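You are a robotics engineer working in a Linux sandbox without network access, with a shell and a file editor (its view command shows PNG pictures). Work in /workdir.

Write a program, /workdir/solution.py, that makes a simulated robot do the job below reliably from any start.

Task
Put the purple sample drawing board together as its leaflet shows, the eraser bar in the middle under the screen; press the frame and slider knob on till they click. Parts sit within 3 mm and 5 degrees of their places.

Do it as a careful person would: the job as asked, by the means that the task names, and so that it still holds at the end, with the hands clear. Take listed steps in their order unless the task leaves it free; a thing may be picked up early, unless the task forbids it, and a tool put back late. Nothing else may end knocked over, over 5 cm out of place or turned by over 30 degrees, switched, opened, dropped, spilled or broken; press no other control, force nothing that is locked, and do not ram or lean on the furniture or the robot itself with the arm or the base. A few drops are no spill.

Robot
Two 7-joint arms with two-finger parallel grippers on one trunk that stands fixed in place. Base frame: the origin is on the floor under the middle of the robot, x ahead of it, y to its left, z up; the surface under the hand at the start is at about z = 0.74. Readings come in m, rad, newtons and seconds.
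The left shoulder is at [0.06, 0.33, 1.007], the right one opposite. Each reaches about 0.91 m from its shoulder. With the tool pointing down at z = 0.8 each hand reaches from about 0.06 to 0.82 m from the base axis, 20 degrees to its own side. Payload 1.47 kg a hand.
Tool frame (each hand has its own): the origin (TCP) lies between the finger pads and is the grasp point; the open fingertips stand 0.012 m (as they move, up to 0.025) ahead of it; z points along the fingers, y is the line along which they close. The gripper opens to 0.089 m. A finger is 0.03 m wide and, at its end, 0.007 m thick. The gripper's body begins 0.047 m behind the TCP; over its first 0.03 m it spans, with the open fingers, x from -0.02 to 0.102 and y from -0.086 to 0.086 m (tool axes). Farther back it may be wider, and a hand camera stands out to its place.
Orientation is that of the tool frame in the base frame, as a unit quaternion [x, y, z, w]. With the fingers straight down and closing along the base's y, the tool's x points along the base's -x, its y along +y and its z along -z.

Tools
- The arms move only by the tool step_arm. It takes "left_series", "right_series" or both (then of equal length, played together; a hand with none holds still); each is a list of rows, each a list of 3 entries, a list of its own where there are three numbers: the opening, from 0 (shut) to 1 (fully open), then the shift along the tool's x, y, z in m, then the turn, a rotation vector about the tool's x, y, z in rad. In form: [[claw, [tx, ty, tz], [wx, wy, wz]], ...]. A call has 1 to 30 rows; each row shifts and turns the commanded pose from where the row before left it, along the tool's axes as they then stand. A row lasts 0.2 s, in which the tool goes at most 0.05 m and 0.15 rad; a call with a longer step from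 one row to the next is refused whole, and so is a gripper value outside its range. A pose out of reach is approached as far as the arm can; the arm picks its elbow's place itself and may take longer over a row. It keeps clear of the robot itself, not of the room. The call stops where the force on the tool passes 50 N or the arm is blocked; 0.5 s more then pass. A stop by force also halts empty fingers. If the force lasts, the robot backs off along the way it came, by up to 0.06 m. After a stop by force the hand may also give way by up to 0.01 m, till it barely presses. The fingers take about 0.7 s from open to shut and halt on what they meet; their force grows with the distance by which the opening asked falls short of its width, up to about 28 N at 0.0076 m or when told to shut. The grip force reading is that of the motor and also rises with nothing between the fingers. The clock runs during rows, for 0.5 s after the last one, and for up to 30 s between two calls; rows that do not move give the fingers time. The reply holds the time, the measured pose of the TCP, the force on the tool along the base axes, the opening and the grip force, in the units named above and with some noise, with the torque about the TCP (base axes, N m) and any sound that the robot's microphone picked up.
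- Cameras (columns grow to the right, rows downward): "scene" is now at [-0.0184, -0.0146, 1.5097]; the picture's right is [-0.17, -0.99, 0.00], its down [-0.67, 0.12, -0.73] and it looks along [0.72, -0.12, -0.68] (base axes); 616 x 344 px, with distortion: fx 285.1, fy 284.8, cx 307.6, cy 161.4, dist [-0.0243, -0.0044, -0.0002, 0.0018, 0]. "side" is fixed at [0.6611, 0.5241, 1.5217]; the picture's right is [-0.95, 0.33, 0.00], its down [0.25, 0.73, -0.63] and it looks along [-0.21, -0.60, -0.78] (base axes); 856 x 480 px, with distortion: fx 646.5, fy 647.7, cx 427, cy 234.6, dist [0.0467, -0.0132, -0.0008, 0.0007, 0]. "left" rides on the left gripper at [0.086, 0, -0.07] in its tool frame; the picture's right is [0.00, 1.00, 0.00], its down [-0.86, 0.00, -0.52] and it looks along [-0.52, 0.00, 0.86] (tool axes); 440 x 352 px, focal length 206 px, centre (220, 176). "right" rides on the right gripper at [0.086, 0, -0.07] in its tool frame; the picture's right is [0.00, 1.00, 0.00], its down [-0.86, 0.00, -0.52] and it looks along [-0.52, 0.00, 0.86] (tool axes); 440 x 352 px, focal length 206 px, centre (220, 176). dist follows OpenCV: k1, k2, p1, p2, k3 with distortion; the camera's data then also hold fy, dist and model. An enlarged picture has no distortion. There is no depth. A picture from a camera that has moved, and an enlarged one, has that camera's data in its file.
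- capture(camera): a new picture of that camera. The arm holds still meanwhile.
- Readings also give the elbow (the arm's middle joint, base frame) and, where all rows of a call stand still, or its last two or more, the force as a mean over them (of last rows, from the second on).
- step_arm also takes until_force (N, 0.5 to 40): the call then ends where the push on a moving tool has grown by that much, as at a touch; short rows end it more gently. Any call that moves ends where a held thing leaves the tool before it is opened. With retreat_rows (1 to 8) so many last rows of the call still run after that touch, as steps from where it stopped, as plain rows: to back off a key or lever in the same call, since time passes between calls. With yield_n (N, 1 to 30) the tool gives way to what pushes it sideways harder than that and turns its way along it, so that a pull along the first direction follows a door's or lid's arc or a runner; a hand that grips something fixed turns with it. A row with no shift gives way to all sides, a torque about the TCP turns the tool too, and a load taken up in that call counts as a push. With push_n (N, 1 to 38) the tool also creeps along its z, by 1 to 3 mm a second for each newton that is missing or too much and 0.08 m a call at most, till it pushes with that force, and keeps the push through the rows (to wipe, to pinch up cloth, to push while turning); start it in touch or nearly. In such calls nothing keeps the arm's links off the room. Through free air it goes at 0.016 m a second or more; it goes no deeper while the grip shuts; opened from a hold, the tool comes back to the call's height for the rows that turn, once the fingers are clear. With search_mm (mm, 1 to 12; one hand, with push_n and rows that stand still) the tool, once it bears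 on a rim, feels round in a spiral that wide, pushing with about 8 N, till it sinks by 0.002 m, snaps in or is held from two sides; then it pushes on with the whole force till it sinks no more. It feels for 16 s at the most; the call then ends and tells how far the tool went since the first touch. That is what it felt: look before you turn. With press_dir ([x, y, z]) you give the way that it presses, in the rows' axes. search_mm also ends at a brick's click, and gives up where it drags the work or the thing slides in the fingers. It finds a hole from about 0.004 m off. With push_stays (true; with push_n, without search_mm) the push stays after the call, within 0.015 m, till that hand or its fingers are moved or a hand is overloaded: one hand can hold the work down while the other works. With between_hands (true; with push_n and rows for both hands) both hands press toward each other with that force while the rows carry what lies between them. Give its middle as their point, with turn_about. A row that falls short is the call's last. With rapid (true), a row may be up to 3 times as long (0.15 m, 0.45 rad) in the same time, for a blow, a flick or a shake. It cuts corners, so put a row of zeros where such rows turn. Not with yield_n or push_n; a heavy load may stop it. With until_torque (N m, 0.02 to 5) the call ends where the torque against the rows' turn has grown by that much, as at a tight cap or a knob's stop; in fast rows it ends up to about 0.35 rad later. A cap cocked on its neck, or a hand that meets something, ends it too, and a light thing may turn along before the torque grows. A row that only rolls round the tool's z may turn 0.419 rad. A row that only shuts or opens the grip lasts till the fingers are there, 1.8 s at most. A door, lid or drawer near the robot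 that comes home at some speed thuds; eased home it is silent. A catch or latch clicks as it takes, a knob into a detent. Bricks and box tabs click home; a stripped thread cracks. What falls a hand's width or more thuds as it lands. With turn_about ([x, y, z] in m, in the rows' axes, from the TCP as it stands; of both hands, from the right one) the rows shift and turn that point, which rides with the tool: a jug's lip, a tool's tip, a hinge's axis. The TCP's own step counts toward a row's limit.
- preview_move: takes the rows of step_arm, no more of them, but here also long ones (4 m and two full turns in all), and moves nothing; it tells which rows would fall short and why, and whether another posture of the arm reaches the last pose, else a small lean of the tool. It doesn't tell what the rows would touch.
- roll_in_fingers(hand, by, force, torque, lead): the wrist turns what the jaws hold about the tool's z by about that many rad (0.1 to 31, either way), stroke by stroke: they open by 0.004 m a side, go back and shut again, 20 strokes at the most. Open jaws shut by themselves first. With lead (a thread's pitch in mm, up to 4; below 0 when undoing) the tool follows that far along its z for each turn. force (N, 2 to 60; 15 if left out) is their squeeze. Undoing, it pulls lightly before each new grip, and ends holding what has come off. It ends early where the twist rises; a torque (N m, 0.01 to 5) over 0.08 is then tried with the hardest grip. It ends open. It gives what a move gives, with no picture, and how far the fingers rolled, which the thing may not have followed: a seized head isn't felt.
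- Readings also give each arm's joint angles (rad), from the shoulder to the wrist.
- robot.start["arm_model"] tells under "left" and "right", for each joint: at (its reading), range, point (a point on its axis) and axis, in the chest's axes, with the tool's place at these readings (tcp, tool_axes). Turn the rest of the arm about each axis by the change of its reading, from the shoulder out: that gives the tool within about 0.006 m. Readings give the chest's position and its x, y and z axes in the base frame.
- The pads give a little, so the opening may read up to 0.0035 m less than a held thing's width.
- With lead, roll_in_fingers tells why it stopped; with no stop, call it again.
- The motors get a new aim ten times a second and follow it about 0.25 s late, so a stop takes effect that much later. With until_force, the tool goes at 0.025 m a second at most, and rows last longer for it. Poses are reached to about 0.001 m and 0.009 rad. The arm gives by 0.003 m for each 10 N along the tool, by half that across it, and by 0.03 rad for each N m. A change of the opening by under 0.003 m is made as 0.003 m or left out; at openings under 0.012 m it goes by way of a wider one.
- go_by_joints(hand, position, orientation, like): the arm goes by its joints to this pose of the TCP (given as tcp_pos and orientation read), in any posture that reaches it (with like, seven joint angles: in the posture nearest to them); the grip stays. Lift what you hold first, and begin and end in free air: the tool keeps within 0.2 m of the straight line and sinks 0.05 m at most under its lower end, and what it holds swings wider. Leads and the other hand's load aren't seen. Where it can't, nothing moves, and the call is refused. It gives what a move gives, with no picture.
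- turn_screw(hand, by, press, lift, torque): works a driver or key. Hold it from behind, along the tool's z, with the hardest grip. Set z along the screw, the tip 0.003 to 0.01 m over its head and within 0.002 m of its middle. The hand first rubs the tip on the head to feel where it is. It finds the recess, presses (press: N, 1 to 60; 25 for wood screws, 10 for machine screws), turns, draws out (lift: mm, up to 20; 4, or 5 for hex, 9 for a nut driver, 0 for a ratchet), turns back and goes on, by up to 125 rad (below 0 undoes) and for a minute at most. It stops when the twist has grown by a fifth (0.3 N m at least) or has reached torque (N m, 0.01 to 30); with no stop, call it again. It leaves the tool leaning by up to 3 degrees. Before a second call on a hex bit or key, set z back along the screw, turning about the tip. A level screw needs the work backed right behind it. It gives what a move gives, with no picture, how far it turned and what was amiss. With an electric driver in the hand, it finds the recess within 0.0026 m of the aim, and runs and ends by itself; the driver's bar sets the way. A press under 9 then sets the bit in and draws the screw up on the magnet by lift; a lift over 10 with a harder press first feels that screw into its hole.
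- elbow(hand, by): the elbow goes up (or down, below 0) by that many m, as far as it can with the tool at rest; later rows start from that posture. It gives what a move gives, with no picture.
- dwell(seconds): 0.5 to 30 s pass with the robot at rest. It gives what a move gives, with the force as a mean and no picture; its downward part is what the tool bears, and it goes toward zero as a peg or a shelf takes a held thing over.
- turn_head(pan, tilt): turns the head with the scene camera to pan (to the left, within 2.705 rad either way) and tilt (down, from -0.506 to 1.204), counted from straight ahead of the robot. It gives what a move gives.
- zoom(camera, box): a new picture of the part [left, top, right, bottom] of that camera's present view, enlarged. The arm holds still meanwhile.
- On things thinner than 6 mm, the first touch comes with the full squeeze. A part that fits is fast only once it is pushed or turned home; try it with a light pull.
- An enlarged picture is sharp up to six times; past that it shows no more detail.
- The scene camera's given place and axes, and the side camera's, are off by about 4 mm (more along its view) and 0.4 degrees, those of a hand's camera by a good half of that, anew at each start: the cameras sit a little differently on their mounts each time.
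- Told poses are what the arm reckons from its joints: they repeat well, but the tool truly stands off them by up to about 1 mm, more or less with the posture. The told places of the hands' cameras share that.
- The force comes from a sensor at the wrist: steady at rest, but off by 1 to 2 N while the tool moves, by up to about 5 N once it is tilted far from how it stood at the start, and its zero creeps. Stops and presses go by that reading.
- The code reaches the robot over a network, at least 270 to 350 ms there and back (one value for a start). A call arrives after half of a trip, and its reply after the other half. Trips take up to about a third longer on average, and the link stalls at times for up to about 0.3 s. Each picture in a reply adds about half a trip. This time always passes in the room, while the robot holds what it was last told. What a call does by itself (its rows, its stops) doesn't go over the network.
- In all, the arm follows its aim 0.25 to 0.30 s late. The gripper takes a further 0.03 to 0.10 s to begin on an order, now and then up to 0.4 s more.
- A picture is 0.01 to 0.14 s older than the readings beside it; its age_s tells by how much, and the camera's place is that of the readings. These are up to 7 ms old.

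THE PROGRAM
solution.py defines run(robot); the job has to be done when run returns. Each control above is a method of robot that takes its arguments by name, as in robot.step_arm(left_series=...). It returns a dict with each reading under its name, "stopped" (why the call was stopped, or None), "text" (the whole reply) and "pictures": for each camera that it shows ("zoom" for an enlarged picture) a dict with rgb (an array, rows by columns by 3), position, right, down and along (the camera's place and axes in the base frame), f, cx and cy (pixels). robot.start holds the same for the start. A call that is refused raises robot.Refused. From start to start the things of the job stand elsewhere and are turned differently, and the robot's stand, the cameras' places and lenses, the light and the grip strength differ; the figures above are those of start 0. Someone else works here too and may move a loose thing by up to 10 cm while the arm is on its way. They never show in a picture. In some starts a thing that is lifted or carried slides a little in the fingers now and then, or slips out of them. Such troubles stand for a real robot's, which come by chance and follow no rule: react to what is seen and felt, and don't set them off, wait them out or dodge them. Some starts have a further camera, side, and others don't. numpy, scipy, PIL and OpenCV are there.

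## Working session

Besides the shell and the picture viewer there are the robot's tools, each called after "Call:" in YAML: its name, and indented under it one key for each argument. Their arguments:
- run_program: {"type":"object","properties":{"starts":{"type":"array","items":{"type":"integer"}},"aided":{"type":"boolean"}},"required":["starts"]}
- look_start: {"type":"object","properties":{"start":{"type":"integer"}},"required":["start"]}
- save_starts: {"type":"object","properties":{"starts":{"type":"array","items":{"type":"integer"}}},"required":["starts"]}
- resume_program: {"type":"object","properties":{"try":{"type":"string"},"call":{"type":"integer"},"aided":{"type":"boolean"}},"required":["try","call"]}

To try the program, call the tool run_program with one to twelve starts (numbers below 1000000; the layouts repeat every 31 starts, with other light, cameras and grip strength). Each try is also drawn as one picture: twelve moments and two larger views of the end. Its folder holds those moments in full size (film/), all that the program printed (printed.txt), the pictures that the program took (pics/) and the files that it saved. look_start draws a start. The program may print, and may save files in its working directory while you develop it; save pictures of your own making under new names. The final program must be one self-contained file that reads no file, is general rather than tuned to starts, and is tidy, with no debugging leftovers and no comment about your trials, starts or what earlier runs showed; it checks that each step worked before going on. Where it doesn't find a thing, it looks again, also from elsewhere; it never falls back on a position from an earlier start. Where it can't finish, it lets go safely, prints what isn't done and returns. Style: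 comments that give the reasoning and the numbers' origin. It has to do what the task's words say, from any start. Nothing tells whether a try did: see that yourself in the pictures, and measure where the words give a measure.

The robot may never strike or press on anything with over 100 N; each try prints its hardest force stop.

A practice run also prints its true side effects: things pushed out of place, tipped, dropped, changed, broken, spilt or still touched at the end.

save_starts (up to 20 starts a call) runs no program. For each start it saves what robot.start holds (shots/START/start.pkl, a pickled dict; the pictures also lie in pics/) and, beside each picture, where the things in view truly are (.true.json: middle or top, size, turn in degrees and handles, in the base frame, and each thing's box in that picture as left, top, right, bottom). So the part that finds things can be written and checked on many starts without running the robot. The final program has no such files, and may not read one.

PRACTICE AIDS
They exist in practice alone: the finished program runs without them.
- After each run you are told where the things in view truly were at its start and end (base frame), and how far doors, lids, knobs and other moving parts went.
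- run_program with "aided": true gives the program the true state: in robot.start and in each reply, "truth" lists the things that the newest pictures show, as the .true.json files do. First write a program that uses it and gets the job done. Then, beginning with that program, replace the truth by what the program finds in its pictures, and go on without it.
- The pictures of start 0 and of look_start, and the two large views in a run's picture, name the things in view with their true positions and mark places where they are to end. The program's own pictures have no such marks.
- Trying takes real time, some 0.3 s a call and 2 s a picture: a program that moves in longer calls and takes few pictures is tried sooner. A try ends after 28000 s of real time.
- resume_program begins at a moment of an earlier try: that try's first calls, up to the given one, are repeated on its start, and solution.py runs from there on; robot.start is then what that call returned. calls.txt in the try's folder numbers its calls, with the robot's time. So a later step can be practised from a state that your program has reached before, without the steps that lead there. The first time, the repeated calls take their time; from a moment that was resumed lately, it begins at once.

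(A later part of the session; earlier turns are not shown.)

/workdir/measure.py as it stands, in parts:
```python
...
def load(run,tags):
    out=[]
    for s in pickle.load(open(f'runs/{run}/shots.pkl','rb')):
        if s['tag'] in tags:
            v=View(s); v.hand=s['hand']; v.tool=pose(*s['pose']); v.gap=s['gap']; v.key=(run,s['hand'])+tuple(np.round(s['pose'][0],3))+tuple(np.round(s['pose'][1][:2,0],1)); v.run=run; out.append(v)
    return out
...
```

```bash
cd /workdir && cat lib0.py && cat tools_layouts.py && cat measure.py && cat mont.py viz.py m_col.py
```

```text
import numpy as np, cv2, pickle
from scipy.spatial.transform import Rotation as Rot
def down(yaw):
    # tool x (camera side) points along yaw
    c,s=np.cos(yaw),np.sin(yaw)
    x=np.array([c,s,0.]); z=np.array([0,0,-1.]); return np.column_stack([x,np.cross(z,x),z])
class Bot:
    def __init__(s,robot):
        s.r=robot; s.st=dict(robot.start); s.grip={'left':1.,'right':1.}; s.shots=[]
    def upd(s,r):
        s.st.update(r); return r
    def pose(s,h):
        return np.array(s.st[h+'_tcp_pos']),Rot.from_quat(s.st[h+'_orientation']).as_matrix()
    def rows(s,h,p,R,step=0.04,ang=0.14,g=None):
        p0,R0=s.pose(h); g=s.grip[h] if g is None else g
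        w=Rot.from_matrix(R0.T@R).as_rotvec(); d=np.array(p)-p0
        n=int(max(1,np.ceil(np.linalg.norm(d)/step),np.ceil(np.linalg.norm(w)/ang)))
        out=[];Rc=R0
        for i in range(n):
            out.append([g,list(map(float,Rc.T@d/n)),list(map(float,w/n))]); Rc=Rc@Rot.from_rotvec(w/n).as_matrix()
        return out
    def move(s,h,p,R=None,g=None,step=0.04,**k):
        if R is None: R=s.pose(h)[1]
        if g is not None: s.grip[h]=g
        rows=s.rows(h,p,R,step)
        for i in range(0,len(rows),30):
            r=s.upd(s.r.step_arm(**{h+'_series':rows[i:i+30]},**k))
        p1,R1=s.pose(h)
        print('move',h,np.round(p,4),'err',np.round((p1-p)*1e3,1),np.round(Rot.from_matrix(R1@R.T).as_rotvec(),4),r['stopped'],'F',r[h+'_contact_force'],'gap',r[h+'_finger_gap'],list(r.get('pictures',{})))
        return r
    def zoom_at(s,h,X,size,tag=''):
        p,R=s.pose(h)
        c=p+R@np.array([0.086,0,-0.07]); al=R@np.array([-0.515,0,0.857]); dn=R@np.array([-0.857,0,-0.515]); rt=R[:,1]
        d=np.array(X)-c; z=d@al; u=220+206*(d@rt)/z; v=176+206*(d@dn)/z
        hh=max(206*size/2/z,176/6); hw=hh*1.25
        hh=min(hh,176);hw=min(hw,220)
        u=np.clip(u,hw,440-hw); v=np.clip(v,hh,352-hh)
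        r=s.upd(s.r.zoom(camera=h,box=[float(u-hw),float(v-hh),float(u+hw),float(v+hh)]))
        pic=r['pictures']['zoom']; s.shots.append(dict(pic,tag=tag,hand=h,pose=s.pose(h),gap=s.st[h+'_finger_gap'])); return pic
    def save(s): pickle.dump(s.shots,open('shots.pkl','wb'))
SH={'left':np.array([0.06,0.33]),'right':np.array([0.06,-0.33])}
def wrap(a): return (a+np.pi)%(2*np.pi)-np.pi
def head(h,p): return np.arctan2(p[1]-SH[h][1],p[0]-SH[h][0])
def split(R):
    z=R[:,2]; ax=np.cross([0,0,-1.],z); n=np.linalg.norm(ax); t=ax/max(n,1e-12)*np.arctan2(n,-z[2])
    x=Rot.from_rotvec(-t).apply(R[:,0]); return np.arctan2(x[1],x[0]),t
def go(s,h,p,R,g=None,step=0.04,**k):
    if g is not None: s.grip[h]=g
    p0,R0=s.pose(h); p=np.array(p,float); y0,t0=split(R0); y1,t1=split(R)
    j7=s.st[h+'_joint angles'][6]*(1 if h=='left' else -1)
    r0=j7+wrap(y0-head(h,p0)-j7); mid=-0.3 if h=='left' else 0.3
    r1=mid+wrap(y1-head(h,p)-mid)
    n=int(max(1,np.ceil(np.linalg.norm(p-p0)/step),np.ceil((abs(r1-r0)+abs(head(h,p)-head(h,p0))+np.linalg.norm(t1-t0))/0.13)))
    rows=[];pc,Rc=p0,R0
    for i in range(1,n+1):
        a=i/n; pn=p0+a*(p-p0); Rn=Rot.from_rotvec(t0+a*(t1-t0)).as_matrix()@down(r0+a*(r1-r0)+head(h,pn))
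        rows.append([s.grip[h],list(map(float,Rc.T@(pn-pc))),list(map(float,Rot.from_matrix(Rc.T@Rn).as_rotvec()))]); pc,Rc=pn,Rn
    for i in range(0,len(rows),30): r=s.upd(s.r.step_arm(**{h+'_series':rows[i:i+30]},**k))
    p1,R1=s.pose(h)
    e=(p1-p)*1e3
    if np.abs(e).max()>3 or r['stopped']: print('go',h,np.round(p,4),'err',np.round(e,1),np.round(Rot.from_matrix(R1@R.T).as_rotvec(),3),r['stopped'],'F',r[h+'_contact_force'],'gap',r[h+'_finger_gap'])
    return r
Bot.go=go
def tilted(yaw,t):
    return down(yaw)@Rot.from_rotvec([0,t,0]).as_matrix()
def scene_zoom(s,X,size,tag):
    c=s.r.start['pictures']['scene']; d=np.array(X)-c['position']; z=d@c['along']
    u=c['cx']+c['f']*d@c['right']/z; v=c['cy']+c['f']*d@c['down']/z; hh=c['f']*size/2/z
    r=s.upd(s.r.zoom(camera='scene',box=[float(u-hh*1.79),float(v-hh),float(u+hh*1.79),float(v+hh)]))
    s.shots.append(dict(r['pictures']['zoom'],tag=tag,pose=s.pose('right'),poseL=s.pose('left'),gap=s.st['right_finger_gap']))
Bot.scene_zoom=scene_zoom
import json,pickle,glob,numpy as np
def truth(s):
    th={}
    for f in glob.glob(f'shots/{s}/pics/*.true.json'):
        for t in json.load(open(f))['things']:
            th[t['name']]=t
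    return th
if __name__=='__main__':
  for s in range(31):
    th=truth(s)
    d=pickle.load(open(f'shots/{s}/start.pkl','rb'))
    o=f"{s:2d}{'S' if 'side' in d['pictures'] else ' '}"
    for n,a in [('drawing board case','C'),('eraser bar','E'),('screen panel','P'),('round shape stamp','o'),('square shape stamp','s'),('triangle shape stamp','t'),('drawing stylus','Y'),('screen frame','F'),('slider knob','K')]:
        t=th.get(n)
        if t: 
            c=t['centre']; o+=f" {a}{c[0]*1000:.0f},{c[1]*1000:.0f}"
            if a in 'CEPF': o+=f"@{t['yaw']:.0f}"
            if t['tilt'] and a!='Y' or (a=='Y' and t['tilt']!=13): o+=f"!{t['tilt']}z{c[2]}"
        else: o+=f" {a}?"
    print(o)
# offline measuring of dimensions by bundle adjustment
import pickle,sys
exec(open('src/a_geom.py').read()); exec(open('tmp/fitcore.py').read())
from scipy.optimize import least_squares
def load(run,tags):
    out=[]
    for s in pickle.load(open(f'runs/{run}/shots.pkl','rb')):
        if s['tag'] in tags:
            v=View(s); v.hand=s['hand']; v.tool=pose(*s['pose']); v.gap=s['gap']; v.key=(run,s['hand'])+tuple(np.round(s['pose'][0],3))+tuple(np.round(s['pose'][1][:2,0],1)); v.run=run; out.append(v)
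    return out
def flat(model):
    solids,lines=model
    V=np.vstack(list(solids)+[l.reshape(-1,3) for l in lines.values()])*MM
    return V
def samples(v,T,model,step=5,posts=()):
    solids,lines=model; V=flat(model); W=carry(T,V); uv=v.project(W); I=[];names=[]
    fm=v.cover([carry(v.tool,s) for s in finger_solids(v.gap)],int(2.5*MM*v.f/0.11))
    k=0; out=[]
    def add(i,j,name,mask,outline):
        d=uv[j]-uv[i]; L=np.linalg.norm(d)
        if L<1e-6: return
        n=int(L/step+np.random.rand()); 
        if n==0: return
        t=(np.arange(n)+.5)/n
        if L>20: t=t[(t*L>3)&((1-t)*L>3)]
        N=np.array([d[1],-d[0]])/L
        for a in t:
            p=v.project(W[i]*(1-a)+W[j]*a); q=np.round(p+N*2.5*outline).astype(int)
            if (p<6).any() or (p>v.size-7).any() or fm[q[1],q[0]] or (mask is not None and mask[q[1],q[0]]): continue
            out.append((i,j,a,p[0],p[1],N[0],N[1])); names.append(name)
    allm=v.cover([carry(T,s*MM) for s in solids]) if solids else None
    for si,s in enumerate(solids):
        h=cv2.convexHull(uv[k:k+len(s)].astype(np.float32),returnPoints=False)[:,0]+k
        for i,j in zip(h,np.roll(h,-1)): add(i,j,f'sil{si}',allm,1)
        k+=len(s)
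    pm=v.cover([carry(T,solids[i]*MM) for i in posts],3) if posts else None
    for name,l in lines.items():
        for e in range(len(l)): add(k+2*e,k+2*e+1,f'{name}{e}' if len(l)<=8 else name,pm,0)
        k+=2*len(l)
    return np.array(out).reshape(-1,7),np.array(names)
def match(v,S,L):
    s=np.arange(-L-1,L+1.01,0.5); P=S[:,3:5];N=S[:,5:7]; Tn=N[:,::-1]*[1,-1]
    prof=sum(v.sample(v.rgb,P[:,None]+s[None,:,None]*N[:,None]+o*Tn[:,None]) for o in (-1.5,0,1.5))/3
    g=np.linalg.norm(prof[:,2:]-prof[:,:-2],axis=2); s=s[1:-1]
    pk=np.zeros_like(g,bool); pk[:,1:-1]=(g[:,1:-1]>=g[:,:-2])&(g[:,1:-1]>g[:,2:])
    k=np.argmax(g*pk*np.exp(-0.5*(s/L)**2),1).clip(1,len(s)-2); r=np.arange(len(k))
    a,b,c=g[r,k-1],g[r,k],g[r,k+1]
    d=s[k]+0.25*(a-c)/np.minimum(a-2*b+c,-1e-6)
    return d,(b>4)&pk[r,k]
def adjust(views,build,dims,free,T0,fix,fit_fix,Ls=(16,8,4,2.5,2.5),posts=(),pv=(0.0004,0.001),zsig=2e-4,tsig=5e-4,report=True):
    keys=sorted({v.key for v in views}); fk=sorted({(v.run,v.hand) for v in views}); runs=sorted({v.run for v in views})
    nf=len(free); x=np.zeros(nf+6*(len(runs)+len(fk)+len(keys)))
    sig=np.r_[np.full(nf,3.),np.tile([.01,.01,zsig,tsig,tsig,.1],len(runs)),np.tile([.003]*3+[.005]*3 if fit_fix else [1e-6]*6,len(fk)),np.tile([pv[0]]*3+[pv[1]]*3,len(keys))]
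    def unpack(x):
        x=x*sig; d=dict(dims); 
        for i,n in enumerate(free): d[n]=dims[n]+x[i]
        B=x[nf:].reshape(-1,6)
        T={r:nudged(T0[r],B[i]) for i,r in enumerate(runs)}
        F={k:nudged(fix.get(k,np.eye(4)),B[len(runs)+i]) for i,k in enumerate(fk)}
        cams=[nudged(v.told@F[v.run,v.hand],B[len(runs)+len(fk)+keys.index(v.key)]) for v in views]
        return d,T,F,cams,B[len(runs)+len(fk):]
    for it,L in enumerate(Ls):
        d,T,F,cams,_=unpack(x); M=build(d); data=[]
        for v,c in zip(views,cams):
            v.camera=c; S,names=samples(v,T[v.run],M,posts=posts)
            if len(S)==0: data.append((S,names,S[:,:2])); continue
            o,ok=match(v,S,L); S=S[ok]; data.append((S,names[ok],S[:,3:5]+o[ok,None]*S[:,5:7]))
        def raw(x):
            d,T,F,cams,_=unpack(x); V=flat(build(d)); r=[]
            for v,c,(S,_,m) in zip(views,cams,data):
                X=V[S[:,0].astype(int)]*(1-S[:,2:3])+V[S[:,1].astype(int)]*S[:,2:3]
                r.append(((v.project(carry(T[v.run],X),c)-m)*S[:,5:7]).sum(1))
            return np.concatenate(r)
        r=raw(x); J=np.stack([(raw(x+1e-3*e)-r)/1e-3 for e in np.eye(len(x))],1)
        if it<1: J[:,:nf]=0
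        dx=np.zeros(len(x))
        for k in range(12):
            c=max(L/5,0.5)*(3 if k<3 else 1); w=1/(1+((r+J@dx)/c)**2)**2/(1.5*max(1,L/4))**2
            dx=-np.linalg.solve(J.T@(J*w[:,None])+np.eye(len(x)),J.T@(w*r)+x)
        x=x+dx
    d,T,F,cams,PV=unpack(x); r=raw(x)
    for v,c in zip(views,cams): v.camera=c
    if report:
        print('n',len(r),'median',np.median(abs(r)).round(3),'in',(abs(r)<1).mean().round(2),'pose dev mm/mrad',(PV.std(0)*1e3).round(2))
        print({n:round(float(d[n]),2) for n in free})
        for k in T: print(k,(T[k][:3,3]*1e3).round(2),np.degrees(yaw_of(T[k])).round(2),np.degrees(tilt_of(T[k])).round(2))
        if fit_fix:
            for k in F: print(k,(offset(F[k],np.eye(4))*1e3).round(2))
    return d,T,F
def overlay(v,T,model,posts=(),up=2):
    im=cv2.resize(np.clip(v.rgb,0,255).astype(np.uint8)[...,::-1],None,fx=up,fy=up,interpolation=cv2.INTER_CUBIC)
    S,_=samples(v,T,model,posts=posts)
    for p in S[:,3:5]: cv2.circle(im,tuple(np.round(((p+.5)*up-.5)*16).astype(int)),12,(0,255,0),-1,shift=4)
    return im
import sys,cv2,numpy as np
def mont(files,cols,out,scale=1.0,labels=None):
    ims=[cv2.imread(f) if isinstance(f,str) else f for f in files]
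    h=max(i.shape[0] for i in ims); w=max(i.shape[1] for i in ims)
    rows=(len(ims)+cols-1)//cols
    M=np.zeros((rows*h,cols*w,3),np.uint8)
    for k,i in enumerate(ims):
        i=i.copy()
        lab=labels[k] if labels else (files[k].split('/')[-1][:-4] if isinstance(files[k],str) else str(k))
        cv2.putText(i,lab,(3,14),cv2.FONT_HERSHEY_SIMPLEX,0.5,(0,255,255),1)
        M[k//cols*h:k//cols*h+i.shape[0],k%cols*w:k%cols*w+i.shape[1]]=i
    if scale!=1: M=cv2.resize(M,None,fx=scale,fy=scale,interpolation=cv2.INTER_AREA)
    cv2.imwrite(out,M)
if __name__=='__main__':
    mont(sys.argv[4:],int(sys.argv[2]),sys.argv[1],float(sys.argv[3]))
import numpy as np,cv2,pickle
def proj(pic,X):
    d=np.asarray(X)-pic['position']; z=d@pic['along']
    return np.stack([pic['cx']+pic['f']*(d@pic['right'])/z,pic['cy']+pic['f']*(d@pic['down'])/z],-1),z
def ortho(pics,c,yaw,w,h,res,grid=0.01):
    # image right = local x (yaw), image up = local y
    ex=np.array([np.cos(yaw),np.sin(yaw),0]); ey=np.array([-ex[1],ex[0],0])
    xs=np.arange(-w/2,w/2,res); ys=-np.arange(-h/2,h/2,res)
    X=np.array(c)+xs[None,:,None]*ex+ys[:,None,None]*ey
    out=np.zeros(X.shape,np.uint8)
    for p in sorted(pics,key=lambda p:p['f']):
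        uv,z=proj(p,X); uv=(uv-0.5).astype(np.float32)
        H,W=p['rgb'].shape[:2]
        m=(uv[...,0]>0)&(uv[...,0]<W-1)&(uv[...,1]>0)&(uv[...,1]<H-1)&(z>0)
        out[m]=cv2.remap(p['rgb'],uv[...,0],uv[...,1],cv2.INTER_CUBIC)[m]
    out=out[...,::-1].copy()
    if grid:
        for g in np.arange(-np.floor(w/2/grid),w/2/grid+1e-6):
            u=int(round((g*grid+w/2)/res)); cv2.line(out,(u,0),(u,8),(0,255,255)); cv2.putText(out,f'{g*grid*1e3:.0f}',(u-10,20),0,0.35,(0,255,255))
        for g in np.arange(-np.floor(h/2/grid),h/2/grid+1e-6):
            v=int(round((h/2-g*grid)/res)); cv2.line(out,(0,v),(8,v),(0,255,255)); cv2.putText(out,f'{g*grid*1e3:.0f}',(10,v+4),0,0.35,(0,255,255))
    return out
import json,pickle,numpy as np,cv2,collections
from viz import proj
R=collections.defaultdict(list); G=[]
for s in range(31):
    d=pickle.load(open(f'shots/{s}/start.pkl','rb'))
    for cam in ('left','right','scene'):
        p=d['pictures'][cam]; im=p['rgb'].astype(np.float32)
        px=im.reshape(-1,3); sat=(px.max(1)-px.min(1))/(px.max(1)+1)
        g=np.median(px[(sat<0.25)&(px.max(1)>70)],0); G.append(g)
        hsv=cv2.cvtColor(im/g,cv2.COLOR_RGB2HSV)
        if cam=='scene': continue
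        for t in json.load(open(f'shots/{s}/pics/000_{cam}.true.json'))['things']:
            c=np.array(t['centre']); c[2]=t['foot_top_z'][1]-0.002; a=np.radians(t['yaw']); n=t['name']
            if n=='screen frame': c[:2]+=0.036*np.array([-np.sin(a),np.cos(a)])
            if n=='drawing board case': c[:2]+=0.078*np.array([np.cos(a),np.sin(a)])
            if n=='eraser bar': c[2]=.746
            uv,z=proj(p,c); u,v=uv.astype(int)
            if 3<u<436 and 3<v<200 and t['tilt'] in(0,13):
                w=hsv[v-2:v+3,u-2:u+3].reshape(-1,3)
                if n=='eraser bar': R['stripe'].append(w[np.argmin(w[:,2])]); w=hsv[v-6:v+7,u-6:u+7].reshape(-1,3); R['white'].append(w[np.argmax(w[:,2])])
                elif n=='screen panel' or 'rest' in n: R[n].append(np.median(w,0))
                else: R[n].append(w[np.argsort(w[:,1]*w[:,2])[-5]])
print('gain',np.percentile(G,[0,50,100],axis=0).round(),np.percentile(np.array(G)/np.mean(G,1)[:,None],[0,50,100],axis=0).round(2))
for n,v in R.items():
    if 'letter' in n or 'pink' in n or len(v)<5: continue
    v=np.array(v); 
    if 'round' in n: v[:,0]=(v[:,0]+180)%360-180
    print(n,len(v),np.percentile(v,[3,50,97],axis=0).T.round(2).tolist())
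```

View /workdir/start0/pics/000_scene.png

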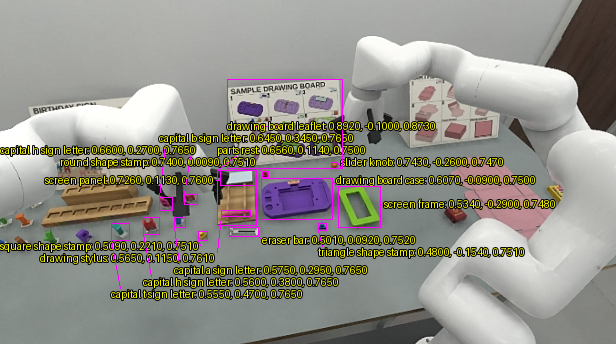

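View /workdir/start0/pics/000_side.png

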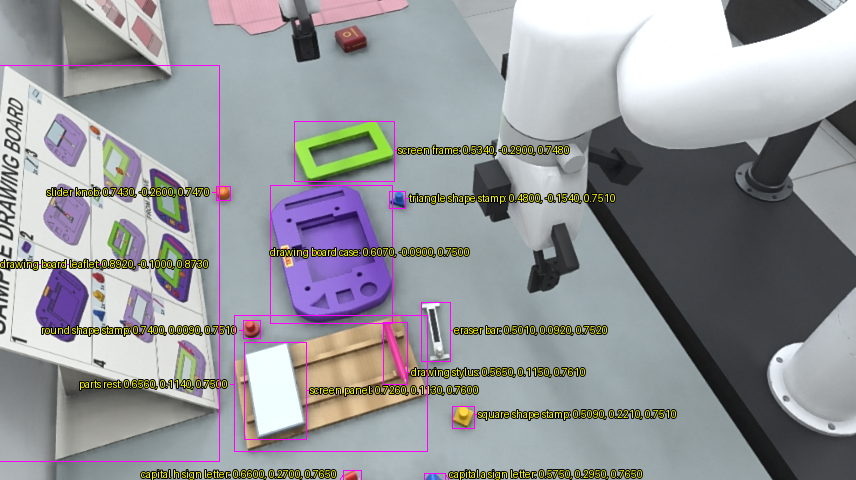

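```bash
cd /workdir && python3 tools_layouts.py && python3 - <<'E'
import json
d=json.load(open('shots/3/pics/000_scene.true.json'))
print(d.keys())
for t in d['things'][:14]: print(t)
E
```

```text
 0S C607,-90@-90 E501,92@170 P726,113@-91 o740,9 s509,221 t480,-154 Y565,115 F534,-290@-176 K743,-260
 1S C604,70@-87 E790,341@17 P720,280@-90 o430,156 s439,285 t749,145 Y559,280 F631,-172@-112 K722,2
 2S C549,-37@-177 E645,100@-89 P692,221@-101 o723,-89 s710,-21 t721,54 Y534,253 F677,-221@-128 K567,93
 3S C608,-8@-97 E606,306@-10!7z0.758 P707,214@-96 o737,42 s748,-200 t724,-156 Y547,229 F627,-258@-13 K754,-109
 4S C497,-114@-45 E705,0@1 P694,167@-82 o736,-112 s679,-113 t707,-190 Y534,143 F508,-418@-102 K766,-35
 5S C607,-90@-90 E501,4@178 P723,167@-87 o832,189 s667,63 t740,-73 Y562,159 F613,-359@-55 K747,-228
 6S C607,10@-90 E479,169@-20 P720,230@-90 o699,-175 s716,-46 t742,14 Y559,230 F501,-234@-93 K648,-308
 7S C527,36@-169 E379,257@133 P605,297@-81 o714,-183 s731,60 t726,-27 Y446,271 F576,-178@-35 K755,-128
 8S C494,-39@13 E622,208@-7!15z0.763 P722,166@-84 o748,39 s732,-50 t454,92 Y562,151 F690,-295@23 K712,-99
 9S C523,-64@175 E565,249@171!15z0.767 P676,197@-97 o617,-180 s643,84 t708,-68 Y515,216 F581,-337@-60 K738,-135
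10S C589,-64@-90 E638,144@-13 P699,149@-98 o694,-41 s487,-78 t745,5 Y539,171 F643,-323@-56 K711,-127
11S C529,-16@164 E483,168@-28 P728,258@-88 o750,-48 s695,101 t745,77 Y567,251 F618,-334@89 K679,-222
12S C578,-106@39 E642,151@-5!11z0.768 P754,120@-95 o742,-274 s523,55 t740,-324 Y594,134 F589,-317@9 K811,-272
13S C508,-10@149 E613,177@162!15z0.766 P693,222@-88 o681,-66 s710,117 t490,328 Y531,217 F564,-308@79 K642,-184
14S C536,-62@83 E426,243@138 P652,195@-90 o744,-225 s701,26 t696,-20 Y491,195 F711,-370@-104 K654,-75
15S C607,10@-90 E601,251@-4 P659,251@-91 o729,-43 s723,160 t757,49 Y498,252 F545,-224@99 K486,0
16S C607,-40@-90 E459,165@35 P722,170@-100 o740,-91 s730,-180 t620,-190 Y564,199 F566,-310@136 K717,32
17S C471,-9@174 E588,275@-75 P720,180@-90 o594,-162 s440,103 t679,3 Y559,180 F618,-249@171 K667,-132
18S C552,65@-5 E637,390@157!15z0.768 P719,358@-89 o825,368 s501,242 t740,40 Y558,354 F599,-167@132 K692,217
19S C684,-12@179 E579,171@103 P765,285@-94 o522,96 s707,168 t463,101 Y604,297 F645,-201@-18 K801,-129
20S C616,82@0 E695,327@4!12z0.761 P767,267@-85 o728,-60 s447,288 t799,51 Y606,253 F619,-126@-177 K699,-251
21S C607,110@-90 E626,345@-6 P716,336@-96 o757,212 s757,125 t472,136 Y555,353 F511,-140@-172 K674,-59
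22S C628,88@1 E498,359@-118 P727,309@-95 o815,-82 s768,-82 t696,-179 Y567,323 F639,-80@10 K622,-255
23S C607,10@-90 E485,130@4 P711,247@-82 o739,-115 s648,-233 t710,-59 Y551,225 F511,-234@73 K723,17
24S C520,13@179 E484,286@-40 P723,281@-88 o675,129 s611,150 t731,-72 Y562,277 F548,-174@-156 K688,23
25S C553,-63@167 E514,181@178 P764,184@-97 o746,-40 s718,-173 t723,-95 Y604,204 F755,-321@-96 K709,84
26S C659,-79@85 E674,179@-9!11z0.769 P746,147@-96 o851,206 s568,-256 t517,114 Y586,163 F624,-386@-99 K796,-56
27S C519,83@-150 E657,344@-23!10z0.767 P746,352@-73 o738,35 s728,103 t418,245 Y592,305 F621,-123@-6 K782,49
28S C679,26@-92 E675,278@161 P746,293@-95 o787,-13 s768,178 t798,113 Y586,307 F550,-224@-61 K605,185
29S C500,-136@-179 E577,77@-11!13z0.762 P638,159@-72 o670,-186 s481,-4 t657,-51 Y485,109 F643,-409@-112 K558,-30
30S C607,-90@-90 E621,205@85 P723,131@-84 o735,-122 s726,-204 t468,-78 Y563,114 F584,-340@130 K712,7
dict_keys(['time_s', 'things'])
{'name': 'drawing board case', 'centre': [0.608, -0.008, 0.75], 'size': [0.243, 0.144, 0.02], 'yaw': -97.0, 'tilt': 0, 'foot_top_z': [0.74, 0.76], 'box': [297, 144, 365, 185]}
{'name': 'eraser bar', 'centre': [0.606, 0.306, 0.758], 'size': [0.026, 0.089, 0.024], 'yaw': -10.0, 'tilt': 7, 'foot_top_z': [0.74, 0.776], 'box': [237, 152, 261, 160]}
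{'name': 'screen panel', 'centre': [0.707, 0.214, 0.76], 'size': [0.118, 0.058, 0.007], 'yaw': -96.0, 'tilt': 0, 'foot_top_z': [0.756, 0.763], 'box': [265, 130, 291, 146]}
{'name': 'round shape stamp', 'centre': [0.737, 0.042, 0.751], 'size': [0.022, 0.022, 0.022], 'yaw': -82.0, 'tilt': 0, 'foot_top_z': [0.74, 0.762], 'box': [318, 135, 323, 141]}
{'name': 'square shape stamp', 'centre': [0.748, -0.2, 0.751], 'size': [0.02, 0.02, 0.022], 'yaw': -164.0, 'tilt': 0, 'foot_top_z': [0.74, 0.762], 'box': [378, 138, 384, 145]}
{'name': 'triangle shape stamp', 'centre': [0.724, -0.156, 0.751], 'size': [0.026, 0.022, 0.022], 'yaw': 96.0, 'tilt': 0, 'foot_top_z': [0.74, 0.762]}
{'name': 'drawing stylus', 'centre': [0.547, 0.229, 0.761], 'size': [0.092, 0.011, 0.011], 'yaw': -96.0, 'tilt': 13, 'foot_top_z': [0.755, 0.768], 'box': [252, 165, 277, 172]}
{'name': 'screen frame', 'centre': [0.627, -0.258, 0.748], 'size': [0.152, 0.094, 0.016], 'yaw': -13.0, 'tilt': 0, 'foot_top_z': [0.74, 0.756], 'box': [383, 148, 414, 185]}
{'name': 'slider knob', 'centre': [0.754, -0.109, 0.747], 'size': [0.021, 0.021, 0.015], 'yaw': -15.0, 'tilt': 0, 'foot_top_z': [0.74, 0.755], 'box': [356, 136, 361, 142]}
{'name': 'parts rest', 'centre': [0.637, 0.221, 0.75], 'size': [0.124, 0.23, 0.02], 'yaw': -96.0, 'tilt': 0, 'foot_top_z': [0.74, 0.76], 'box': [246, 130, 295, 180]}
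{'name': 'capital a sign letter', 'centre': [0.575, 0.395, 0.765], 'size': [0.032, 0.02, 0.05], 'yaw': 170.0, 'tilt': 0, 'foot_top_z': [0.74, 0.79], 'box': [218, 152, 228, 165]}
{'name': 'capital h sign letter', 'centre': [0.66, 0.37, 0.765], 'size': [0.032, 0.02, 0.05], 'yaw': -82.0, 'tilt': 0, 'foot_top_z': [0.74, 0.79], 'box': [230, 136, 240, 148]}
```

```bash
cd /workdir && sed -i "s/c=np.array(t\['centre'\]); c\[2\]=t\['foot_top_z'\]\[1\]-0.002/c=np.array(t['centre']); c[2]=t.get('foot_top_z',[0,c[2]])[1]-0.002/; s/t\['tilt'\] in/t.get('tilt',0) in/; s/np.radians(t\['yaw'\])/np.radians(t.get('yaw',0))/" m_col.py && python3 m_col.py; cat m_case2.py | head -60; cat m_parts.py | head -70
```

```text
gain [[105. 113. 115.]
 [156. 166. 164.]
 [248. 217. 219.]] [[0.89 0.99 0.88]
 [0.97 1.02 1.02]
 [1.13 1.04 1.09]]
stripe 28 [[16.3, 172.55, 336.34], [0.02, 0.05, 0.39], [0.21, 0.32, 0.63]]
white 28 [[6.05, 256.01, 347.88], [0.03, 0.06, 0.14], [1.21, 1.47, 1.63]]
square shape stamp 16 [[41.57, 43.08, 48.25], [0.56, 0.69, 0.78], [1.26, 1.54, 1.65]]
triangle shape stamp 14 [[216.45, 220.65, 225.51], [0.32, 0.56, 0.68], [1.06, 1.3, 1.52]]
drawing stylus 48 [[326.72, 330.33, 332.54], [0.61, 0.67, 0.73], [1.23, 1.44, 1.59]]
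drawing board case 39 [[266.52, 267.7, 268.72], [0.43, 0.54, 0.58], [1.16, 1.24, 1.34]]
screen frame 24 [[78.46, 83.19, 84.7], [0.64, 0.72, 0.76], [1.24, 1.34, 1.43]]
round shape stamp 5 [[-1.05, -0.67, 0.55], [0.57, 0.6, 0.64], [1.25, 1.45, 1.5]]
slider knob 11 [[19.88, 21.02, 22.1], [0.69, 0.73, 0.77], [1.5, 1.55, 1.61]]
parts rest 12 [[26.27, 30.53, 31.51], [0.28, 0.42, 0.46], [0.69, 1.27, 1.38]]
ring case 6 [[20.45, 24.96, 32.11], [0.49, 0.58, 0.82], [0.8, 1.15, 1.5]]
from measure import *
from m_case import build
d,T,F=pickle.load(open('tmp/case.pkl','rb'))
for k in ('ry0','ry1','ny','sy0','sy1','qy0','qy1','oy','ty','hy0','hy1','ky0','ky1','wy0'): d[k]+=0.6
d.update(wx=52.9,rx=59.4,ry0=-21.4,ry1=37.4,nx=14.9,ny=52.9,hx=67,hy0=-30,hy1=46,wy0=-57.9,kc=0)
V=load('009_start0',['drawing board case'])+load('005_start0',['case'])
for v in V: v.run='0'
d,T,F=adjust(V,build,d,['wy0','ky0','ky1','kx','kz','hr'],T,F,True,Ls=(6,3,2.5))
pickle.dump((d,T,F),open('tmp/case2.pkl','wb'))
def orth(v,T,c,w,h,res,z):
    xs=np.arange(-w/2,w/2,res)+c[0]; ys=-np.arange(-h/2,h/2,res)+c[1]
    X=np.stack(np.broadcast_arrays(xs[None,:],ys[:,None],z),-1)*MM
    return v.sample(v.rgb,v.project(carry(T,X)))
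# median of all views on planes: sharp where the plane is right
def stack(c,w,h,res,z):
    A=[]
    for v in V:
        uv=v.project(carry(T['0'],np.array([[c[0]+a*w/2,c[1]+b*h/2,z] for a in(-1,1) for b in (-1,1)])*MM))
        if (uv>0).all() and (uv<v.size).all():
            im=orth(v,T['0'],c,w,h,res,z).mean(2); im=cv2.GaussianBlur(im,(0,0),1)
            g=np.hypot(cv2.Sobel(im,-1,1,0),cv2.Sobel(im,-1,0,1))/(im+10); A.append(np.minimum(g,0.35))
    g=np.mean(A,0); im=cv2.cvtColor((255*g/g.max()).astype(np.uint8),cv2.COLOR_GRAY2BGR)
    for x in range(int(c[0]-w/2),int(c[0]+w/2)):
        u=int(round((x-c[0]+w/2)/res)); cv2.line(im,(u,0),(u,10 if x%5==0 else 4),(0,255,255))
        if x%5==0: cv2.putText(im,str(x),(u-12,22),0,.35,(0,255,255))
    for y in range(int(c[1]-h/2),int(c[1]+h/2)):
        u=int(round((c[1]+h/2-y)/res)); cv2.line(im,(0,u),(10 if y%5==0 else 4,u),(0,255,255))
        if y%5==0: cv2.putText(im,str(y),(12,u+4),0,.35,(0,255,255))
    return im
from mont import mont
mont([stack(c,36,36,0.09,20) for c in ((-96,36),(-96,0),(-96,-36),(96,40),(96,-40),(67,46))],3,'tmp/m.png',labels=['']*6)
# depths
def b2(e):
    S,L=build(d)
    L={k:L[k] for k in('well','st')}
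    L['ledge']=np.array([[(52.9,-20,e['lz']),(52.9,e['wy1'],e['lz'])],[(-52.9,-20,e['lz']),(-52.9,e['wy1'],e['lz'])],[(17,e['wy1'],e['lz']),(52,e['wy1'],e['lz'])],[(-17,e['wy1'],e['lz']),(-52,e['wy1'],e['lz'])]])
    L['floor']=loop(at_height(rectangle(-52.9,52.9,-57.9,e['wy1']),e['fz']))
    L['sqf']=loop(at_height(rectangle(-106.4,-85.6,e['qy']-10.4,e['qy']+10.4),e['qz']))
    L['slf']=loop(at_height(rectangle(90.1,101.9,e['s0'],e['s1']),e['sz']))
    L['nf']=np.array([[(-14.9,52.9,e['nz']),(14.9,52.9,e['nz'])],[(-14.9,31.9,e['nz']),(14.9,31.9,e['nz'])]])
    return S,L
for e in (dict(lz=13,wy1=31.9,fz=4,qz=12,qy=-1,sz=11,s0=-47.4,s1=45.4,nz=11),dict(lz=14,wy1=31.9,fz=5,qz=11,qy=-1,sz=12,s0=-47.4,s1=45.4,nz=10)):
    adjust(V,b2,e,list(e),T,F,False,Ls=(6,6,4,3,2.5))
from measure import *
from mont import mont
d,T,F=pickle.load(open('tmp/case2.pkl','rb'))
def views(n):
    V=load('009_start0',[n])+load('006_start0',[n])
    for v in V: v.run='0'
    return V
def rrect(a,b,r,n=5):
    return np.vstack([circle(r,(sx*(a-r),sy*(b-r)),4*(n-1))[[(k*(n-1)+i)%(4*(n-1)) for i in range(n)]] for k,(sx,sy) in enumerate([(1,1),(-1,1),(-1,-1),(1,-1)])])
def eraser(d):
    globals().update(d)
    S=[prism(rectangle(-w,w,-l,l),0,h),prism(rectangle(-W,W,l-t,l),0,h2),prism(rectangle(-W,W,-l,-l+t),0,h2),lathe([(r1,h),(r1,z1)],(0,py)),lathe([(r2,z1),(r2,z2-1),(r2-1,z2)],(0,py))]
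    return S,dict(s=loop(at_height(rectangle(-sw,sw,s0,s1),sz)))
def screen(d):
    globals().update(d)
    return [prism(rectangle(-A,A,-B,B),1,h)],dict(s=loop(at_height(rectangle(-a,a,-b,b),z)))
def frame(d):
    globals().update(d)
    S=[np.vstack([at_height(rrect(A-f*(1-np.cos(t)),B-f*(1-np.cos(t)),r-f*(1-np.cos(t))),h-f*(1-np.sin(t))) for t in (0,.5,1,1.57)]+[at_height(rrect(A,B,r),z0)])]
    return S,dict(s=loop(at_height(rectangle(-a,a,-b+c,b+c),h)))
def handle(): return lathe([(hr,bh)]+rounded(hr,0,H,0,hf)[4:])
def square(d):
    globals().update(d)
    return [np.vstack([prism(rectangle(-a,a,-a,a),z0,bh-c),at_height(rectangle(-a+c,a-c,-a+c,a-c),bh)]),handle()],{}
def tri(d):
    globals().update(d)
    return [np.vstack([prism(circle(2*a,corners=3,phase=np.pi/2),z0,bh-c),at_height(circle(2*(a-c),corners=3,phase=np.pi/2),bh)]),handle()],{}
def rnd(d):
    globals().update(d)
    return [lathe([(a,z0),(a,bh-c),(a-c,bh)]),handle()],{}
def knob(d):
    globals().update(d)
    return [lathe(rounded(R,0,H,f0,f1))],dict(r=loop(at_height(circle(ro),zo)))
def stylus(d):
    globals().update(d)
    s=lathe([(r-f,l),(r,l-f),(r,x1),(r2,x2),(r3,-l)])
    return [s[:,[2,0,1]]],{}
J=dict(
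 e=('eraser bar',eraser,dict(w=6,l=44.5,h=6,h2=6,W=13,t=6,r1=5,z1=16,r2=3.4,z2=24,py=-39.5,sw=4,s0=-18,s1=36,sz=6.2),pose([.501,.092,.74],yaw=np.radians(170)),(3,4),['w']),
 p=('screen panel',screen,dict(A=59,B=29,h=6.8,a=57,b=27,z=7),pose([.726,.113,.756],yaw=np.radians(-91)),(),['A','B','h']),
 f=('screen frame',frame,dict(A=76,B=47,r=6,f=1.5,h=16,z0=9,a=54,b=25,c=0),pose([.534,-.29,.74],yaw=np.radians(-176)),(),[]),
 s=('square shape stamp',square,dict(a=10,z0=0.,bh=7,c=.5,hr=6.2,H=22,hf=1.5),pose([.509,.221,.74],yaw=np.radians(46)),(),['c']),
 t=('triangle shape stamp',tri,dict(a=7.5,z0=0.,bh=7,c=.5,hr=6.2,H=22,hf=1.5),pose([.48,-.154,.74],yaw=np.radians(-101)),(),['c']),
 o=('round shape stamp',rnd,dict(a=11,z0=0.,bh=7,c=.5,hr=6.2,H=22,hf=1.5),pose([.74,.009,.74]),(),['c','z0','H','hf']),
 k=('slider knob',knob,dict(R=10.3,H=15,f0=2,f1=2.5,ro=7.6,zo=15),pose([.743,-.26,.74]),(),[]),
 y=('drawing stylus',stylus,dict(r=5.4,l=46,f=1,x1=-31,r2=2,x2=-43,r3=1),pose([.565,.115,.7613],yaw=np.radians(-91)),(),[]))
ims=[]
for k in sys.argv[1]:
    n,bld,D,T0,posts,fixed=J[k]; V=views(n); print('==',n,len(V))
    if k=='e': V=V[:4]+V[5:]
    if k=='t': T0=nudged(T0,np.r_[T0[:3,:3]@[0,-0.00375,0],0,0,0])
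    dd,TT,_=adjust(V,bld,D,[x for x in D if x not in fixed],{'0':T0},F,False,Ls=(24,16,12,8,6,4,3,2.5),posts=posts,pv=(0.0003,0.0005),zsig=1e-4 if k not in 'y' else 1e-3)
    ims+=[overlay(V[i],TT['0'],bld(dd),posts,1) for i in (0,1)]
mont(ims,4,'tmp/m.png',labels=['']*len(ims))
```

```bash
cd /workdir && python3 - <<'E'
import pickle,numpy as np
np.set_printoptions(suppress=True,precision=4)
for s in (0,5,9,17,26):
    d=pickle.load(open(f'shots/{s}/start.pkl','rb'))
    print(s,{k:d[k] for k in d if k.startswith('chest') or k.startswith('head')}, d['left_tcp_pos'],d['right_tcp_pos'],d['left_joint angles'][6],d['right_joint angles'][6])
    p=d['pictures']['scene']; print({k:(v if k!='rgb' else v.shape) for k,v in p.items()})
print(list(d.keys()))
S=pickle.load(open('runs/009_start0/shots.pkl','rb'))
print([(s['tag'],s['rgb'].shape[:2],round(s['f'])) for s in S][::4])
E
cat m_case.py | head -40; cat m_case3.py | head -30
```

```text
0 {'chest position': [-0.0002, -0.0001, 1.007], 'chest axes': [[1.0, 0.0004, 0.0], [-0.0004, 1.0, 0.0], [0.0, 0.0, 1.0]], 'head pan, tilt': [-0.173, 0.752]} [0.4326, 0.1656, 0.9988] [0.5736, -0.2699, 1.0044] -2.674 -2.578
{'position': array([-0.0184, -0.0146,  1.5097]), 'right': array([-0.1713, -0.9852,  0.    ]), 'down': array([-0.6738,  0.1172, -0.7296]), 'along': array([ 0.7188, -0.125 , -0.6839]), 'f': 285.1, 'cx': 307.6, 'cy': 161.4, 'fy': 284.8, 'dist': array([-0.0243, -0.0044, -0.0002,  0.0018,  0.    ]), 'model': 'radial', 'age_s': 0.022, 'rgb': (344, 616, 3)}
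5 {'chest position': [0.0001, 0.0001, 1.0072], 'chest axes': [[1.0, 0.0004, 0.0], [-0.0004, 1.0, 0.0], [0.0, 0.0, 1.0]], 'head pan, tilt': [-0.19, 0.714]} [0.4343, 0.1598, 1.071] [0.4254, -0.1828, 1.0386] -2.665 -2.433
{'position': array([-0.0182, -0.0161,  1.5142]), 'right': array([-0.1885, -0.9821,  0.    ]), 'down': array([-0.643 ,  0.1234, -0.7559]), 'along': array([ 0.7424, -0.1425, -0.6547]), 'f': 273.6, 'cx': 307.6, 'cy': 161.4, 'fy': 273.4, 'dist': array([-0.0243, -0.0044, -0.0002,  0.0018,  0.    ]), 'model': 'radial', 'age_s': 0.102, 'rgb': (344, 616, 3)}
9 {'chest position': [-0.0, 0.0001, 1.007], 'chest axes': [[1.0, 0.0004, 0.0], [-0.0004, 1.0, 0.0], [0.0, 0.0, 1.0]], 'head pan, tilt': [-0.075, 0.899]} [0.424, 0.2538, 1.0251] [0.466, -0.2104, 0.992] -2.824 -2.346
{'position': array([-0.0258, -0.0057,  1.4992]), 'right': array([-0.0748, -0.9972,  0.    ]), 'down': array([-0.7806,  0.0586, -0.6222]), 'along': array([ 0.6205, -0.0465, -0.7828]), 'f': 288.8, 'cx': 307.6, 'cy': 161.4, 'fy': 288.5, 'dist': array([-0.0243, -0.0044, -0.0002,  0.0018,  0.    ]), 'model': 'radial', 'age_s': 0.044, 'rgb': (344, 616, 3)}
17 {'chest position': [-0.0, 0.0002, 1.0069], 'chest axes': [[1.0, 0.0004, 0.0], [-0.0004, 1.0, 0.0], [0.0, 0.0, 1.0]], 'head pan, tilt': [-0.019, 0.937]} [0.4259, 0.285, 1.0247] [0.4827, -0.1293, 1.0162] -2.897 -2.698
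{'position': array([-0.0279, -0.0014,  1.4962]), 'right': array([-0.0182, -0.9998,  0.    ]), 'down': array([-0.8061,  0.0147, -0.5917]), 'along': array([ 0.5916, -0.0108, -0.8062]), 'f': 252.1, 'cx': 307.6, 'cy': 161.4, 'fy': 251.8, 'dist': array([-0.0243, -0.0044, -0.0002,  0.0018,  0.    ]), 'model': 'radial', 'age_s': 0.112, 'rgb': (344, 616, 3)}
26 {'chest position': [0.0, 0.0001, 1.0069], 'chest axes': [[1.0, 0.0004, 0.0], [-0.0004, 1.0, 0.0], [0.0, 0.0, 1.0]], 'head pan, tilt': [-0.155, 0.852]} [0.4285, 0.1737, 1.0328] [0.4336, -0.1615, 1.0557] -2.679 -2.435
{'position': array([-0.0241, -0.0122,  1.5028]), 'right': array([-0.154 , -0.9881,  0.    ]), 'down': array([-0.7437,  0.1159, -0.6583]), 'along': array([ 0.6505, -0.1014, -0.7527]), 'f': 313.3, 'cx': 307.6, 'cy': 161.4, 'fy': 313.0, 'dist': array([-0.0243, -0.0044, -0.0002,  0.0018,  0.    ]), 'model': 'radial', 'age_s': 0.022, 'rgb': (344, 616, 3)}
['stopped', 'text', 'clock', 'left_tcp_pos', 'left_orientation', 'left_contact_force', 'left_wrist_torque', 'left_finger_gap', 'left_gripper_force', 'left_joint angles', 'left_elbow', 'right_tcp_pos', 'right_orientation', 'right_contact_force', 'right_wrist_torque', 'right_finger_gap', 'right_gripper_force', 'right_joint angles', 'right_elbow', 'chest position', 'chest axes', 'head pan, tilt', 'pictures', 'arm_model']
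[('drawing board case', (352, 440), 458), ('drawing board case', (352, 440), 671), ('drawing board case', (352, 440), 356), ('drawing board case', (352, 440), 388), ('eraser bar', (352, 440), 512), ('square shape stamp', (352, 440), 1236), ('screen panel', (352, 440), 471), ('held screen panel', (352, 440), 267), ('held eraser bar', (352, 440), 339), ('drawing board case', (352, 440), 461), ('drawing board case', (352, 440), 723), ('drawing board case', (352, 440), 353), ('drawing board case', (352, 440), 389), ('screen frame', (352, 440), 356), ('slider knob', (352, 440), 1236), ('held slider knob', (352, 440), 1163), ('held screen frame', (352, 440), 225)]
from measure import *
D=dict(wx=53,wy0=-58.5,rx=59.5,ry0=-21.5,ry1=37.5,nx=15,ny=53,sx0=90,sx1=103.7,sy0=-48.5,sy1=47.3,qx0=-107.3,qx1=-84.7,qy0=-12,qy1=10.7,ox=-95.8,oy=-36,orad=12.5,
 tx=-95.8,ty=33.5,tr=17,hx=67.2,hy0=-30,hy1=46.3,hr=4.3,kx=20.2,ky0=57.5,ky1=68.7,kz=20.2,kc=0,oy_=72,lz=13,wy1=31.5,fz=4,wy00=-58.5)
def build(d):
    globals().update(d)
    z=20
    well=np.array([(nx,ny),(-nx,ny),(-nx,ry1),(-rx,ry1),(-rx,ry0),(-wx,ry0),(-wx,wy0),(wx,wy0),(wx,ry0),(rx,ry0),(rx,ry1),(nx,ry1)])
    L=dict(well=loop(at_height(well,z)),slot=loop(at_height(rectangle(sx0,sx1,sy0,sy1),z)),sq=loop(at_height(rectangle(qx0,qx1,qy0,qy1),z)),
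      ro=loop(at_height(circle(orad,(ox,oy),16),z)),tr=loop(at_height(circle(tr,(tx,ty),3,np.pi/2),z)),st=loop(at_height(rectangle(kc-kx,kc+kx,ky0,ky1),kz)))
    for i,c in enumerate([(hx,hy0),(hx,hy1),(-hx,hy0),(-hx,hy1)]): L[f'h{i}']=loop(at_height(circle(hr,c,8),z))
    return [],L
if __name__=='__main__':
    V=load('009_start0',['drawing board case'])+load('005_start0',['case'])
    for v in V: v.run='0'
    T0={'0':pose([0.607,-0.09,0.74],yaw=-np.pi/2)}
    free=[k for k in D if k not in('wy0','oy_','lz','wy1','fz','wy00')]
    d,T,F=adjust(V,build,D,free,T0,{},True,Ls=(24,16,8,4,2.5,2.5))
    pickle.dump((d,T,F),open('tmp/case.pkl','wb'))
    from mont import mont
    mont([overlay(V[i],T['0'],build(d)) for i in (10,11)],2,'tmp/m.png')
from measure import *
from mont import mont
import m_case
d,T,F=pickle.load(open('tmp/case2.pkl','rb'))
V=load('009_start0',['drawing board case'])+load('005_start0',['case'])
for v in V: v.run='0'
ang=np.radians([0,8,15,25,35,45,52,60,70,80,90])
Q=np.array([(121.5,0),(121.2,6),(116.5,40),(114.5,47),(111,53),(106,59),(93,69),(88,71.5),(84,72),(40,72),(0,72)])
sup0=[max(Q@[np.cos(a),np.sin(a)]) for a in ang]
def outline(h,inset):
    P=[]
    for i in range(len(ang)-1):
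        P.append(np.linalg.solve([[np.cos(ang[i]),np.sin(ang[i])],[np.cos(ang[i+1]),np.sin(ang[i+1])]],[h[i]-inset,h[i+1]-inset]))
    P=np.array(P); return np.vstack([P*s for s in ((1,1),(-1,1),(1,-1),(-1,-1))])
def b(e):
    S,L=m_case.build(d); L={k:L[k] for k in('well','st')}
    h=[e[f'h{i}'] for i in range(len(ang))]
    return [np.vstack([at_height(outline(h,-r),z) for r,z in rounded(0,0,20,e['f0'],e['f1'])])],L
e={f'h{i}':s for i,s in enumerate(sup0)}; e.update(f0=2,f1=2.5)
e,T,F=adjust(V,b,e,list(e),T,F,False,Ls=(8,8,6,4,3,2.5))
print(outline([e[f'h{i}'] for i in range(len(ang))],0)[:10].round(2).tolist())
mont([overlay(V[i],T['0'],b(e),(),1) for i in (0,1,2,5,10,11,13,12)],4,'tmp/m.png',labels=['']*8)
```

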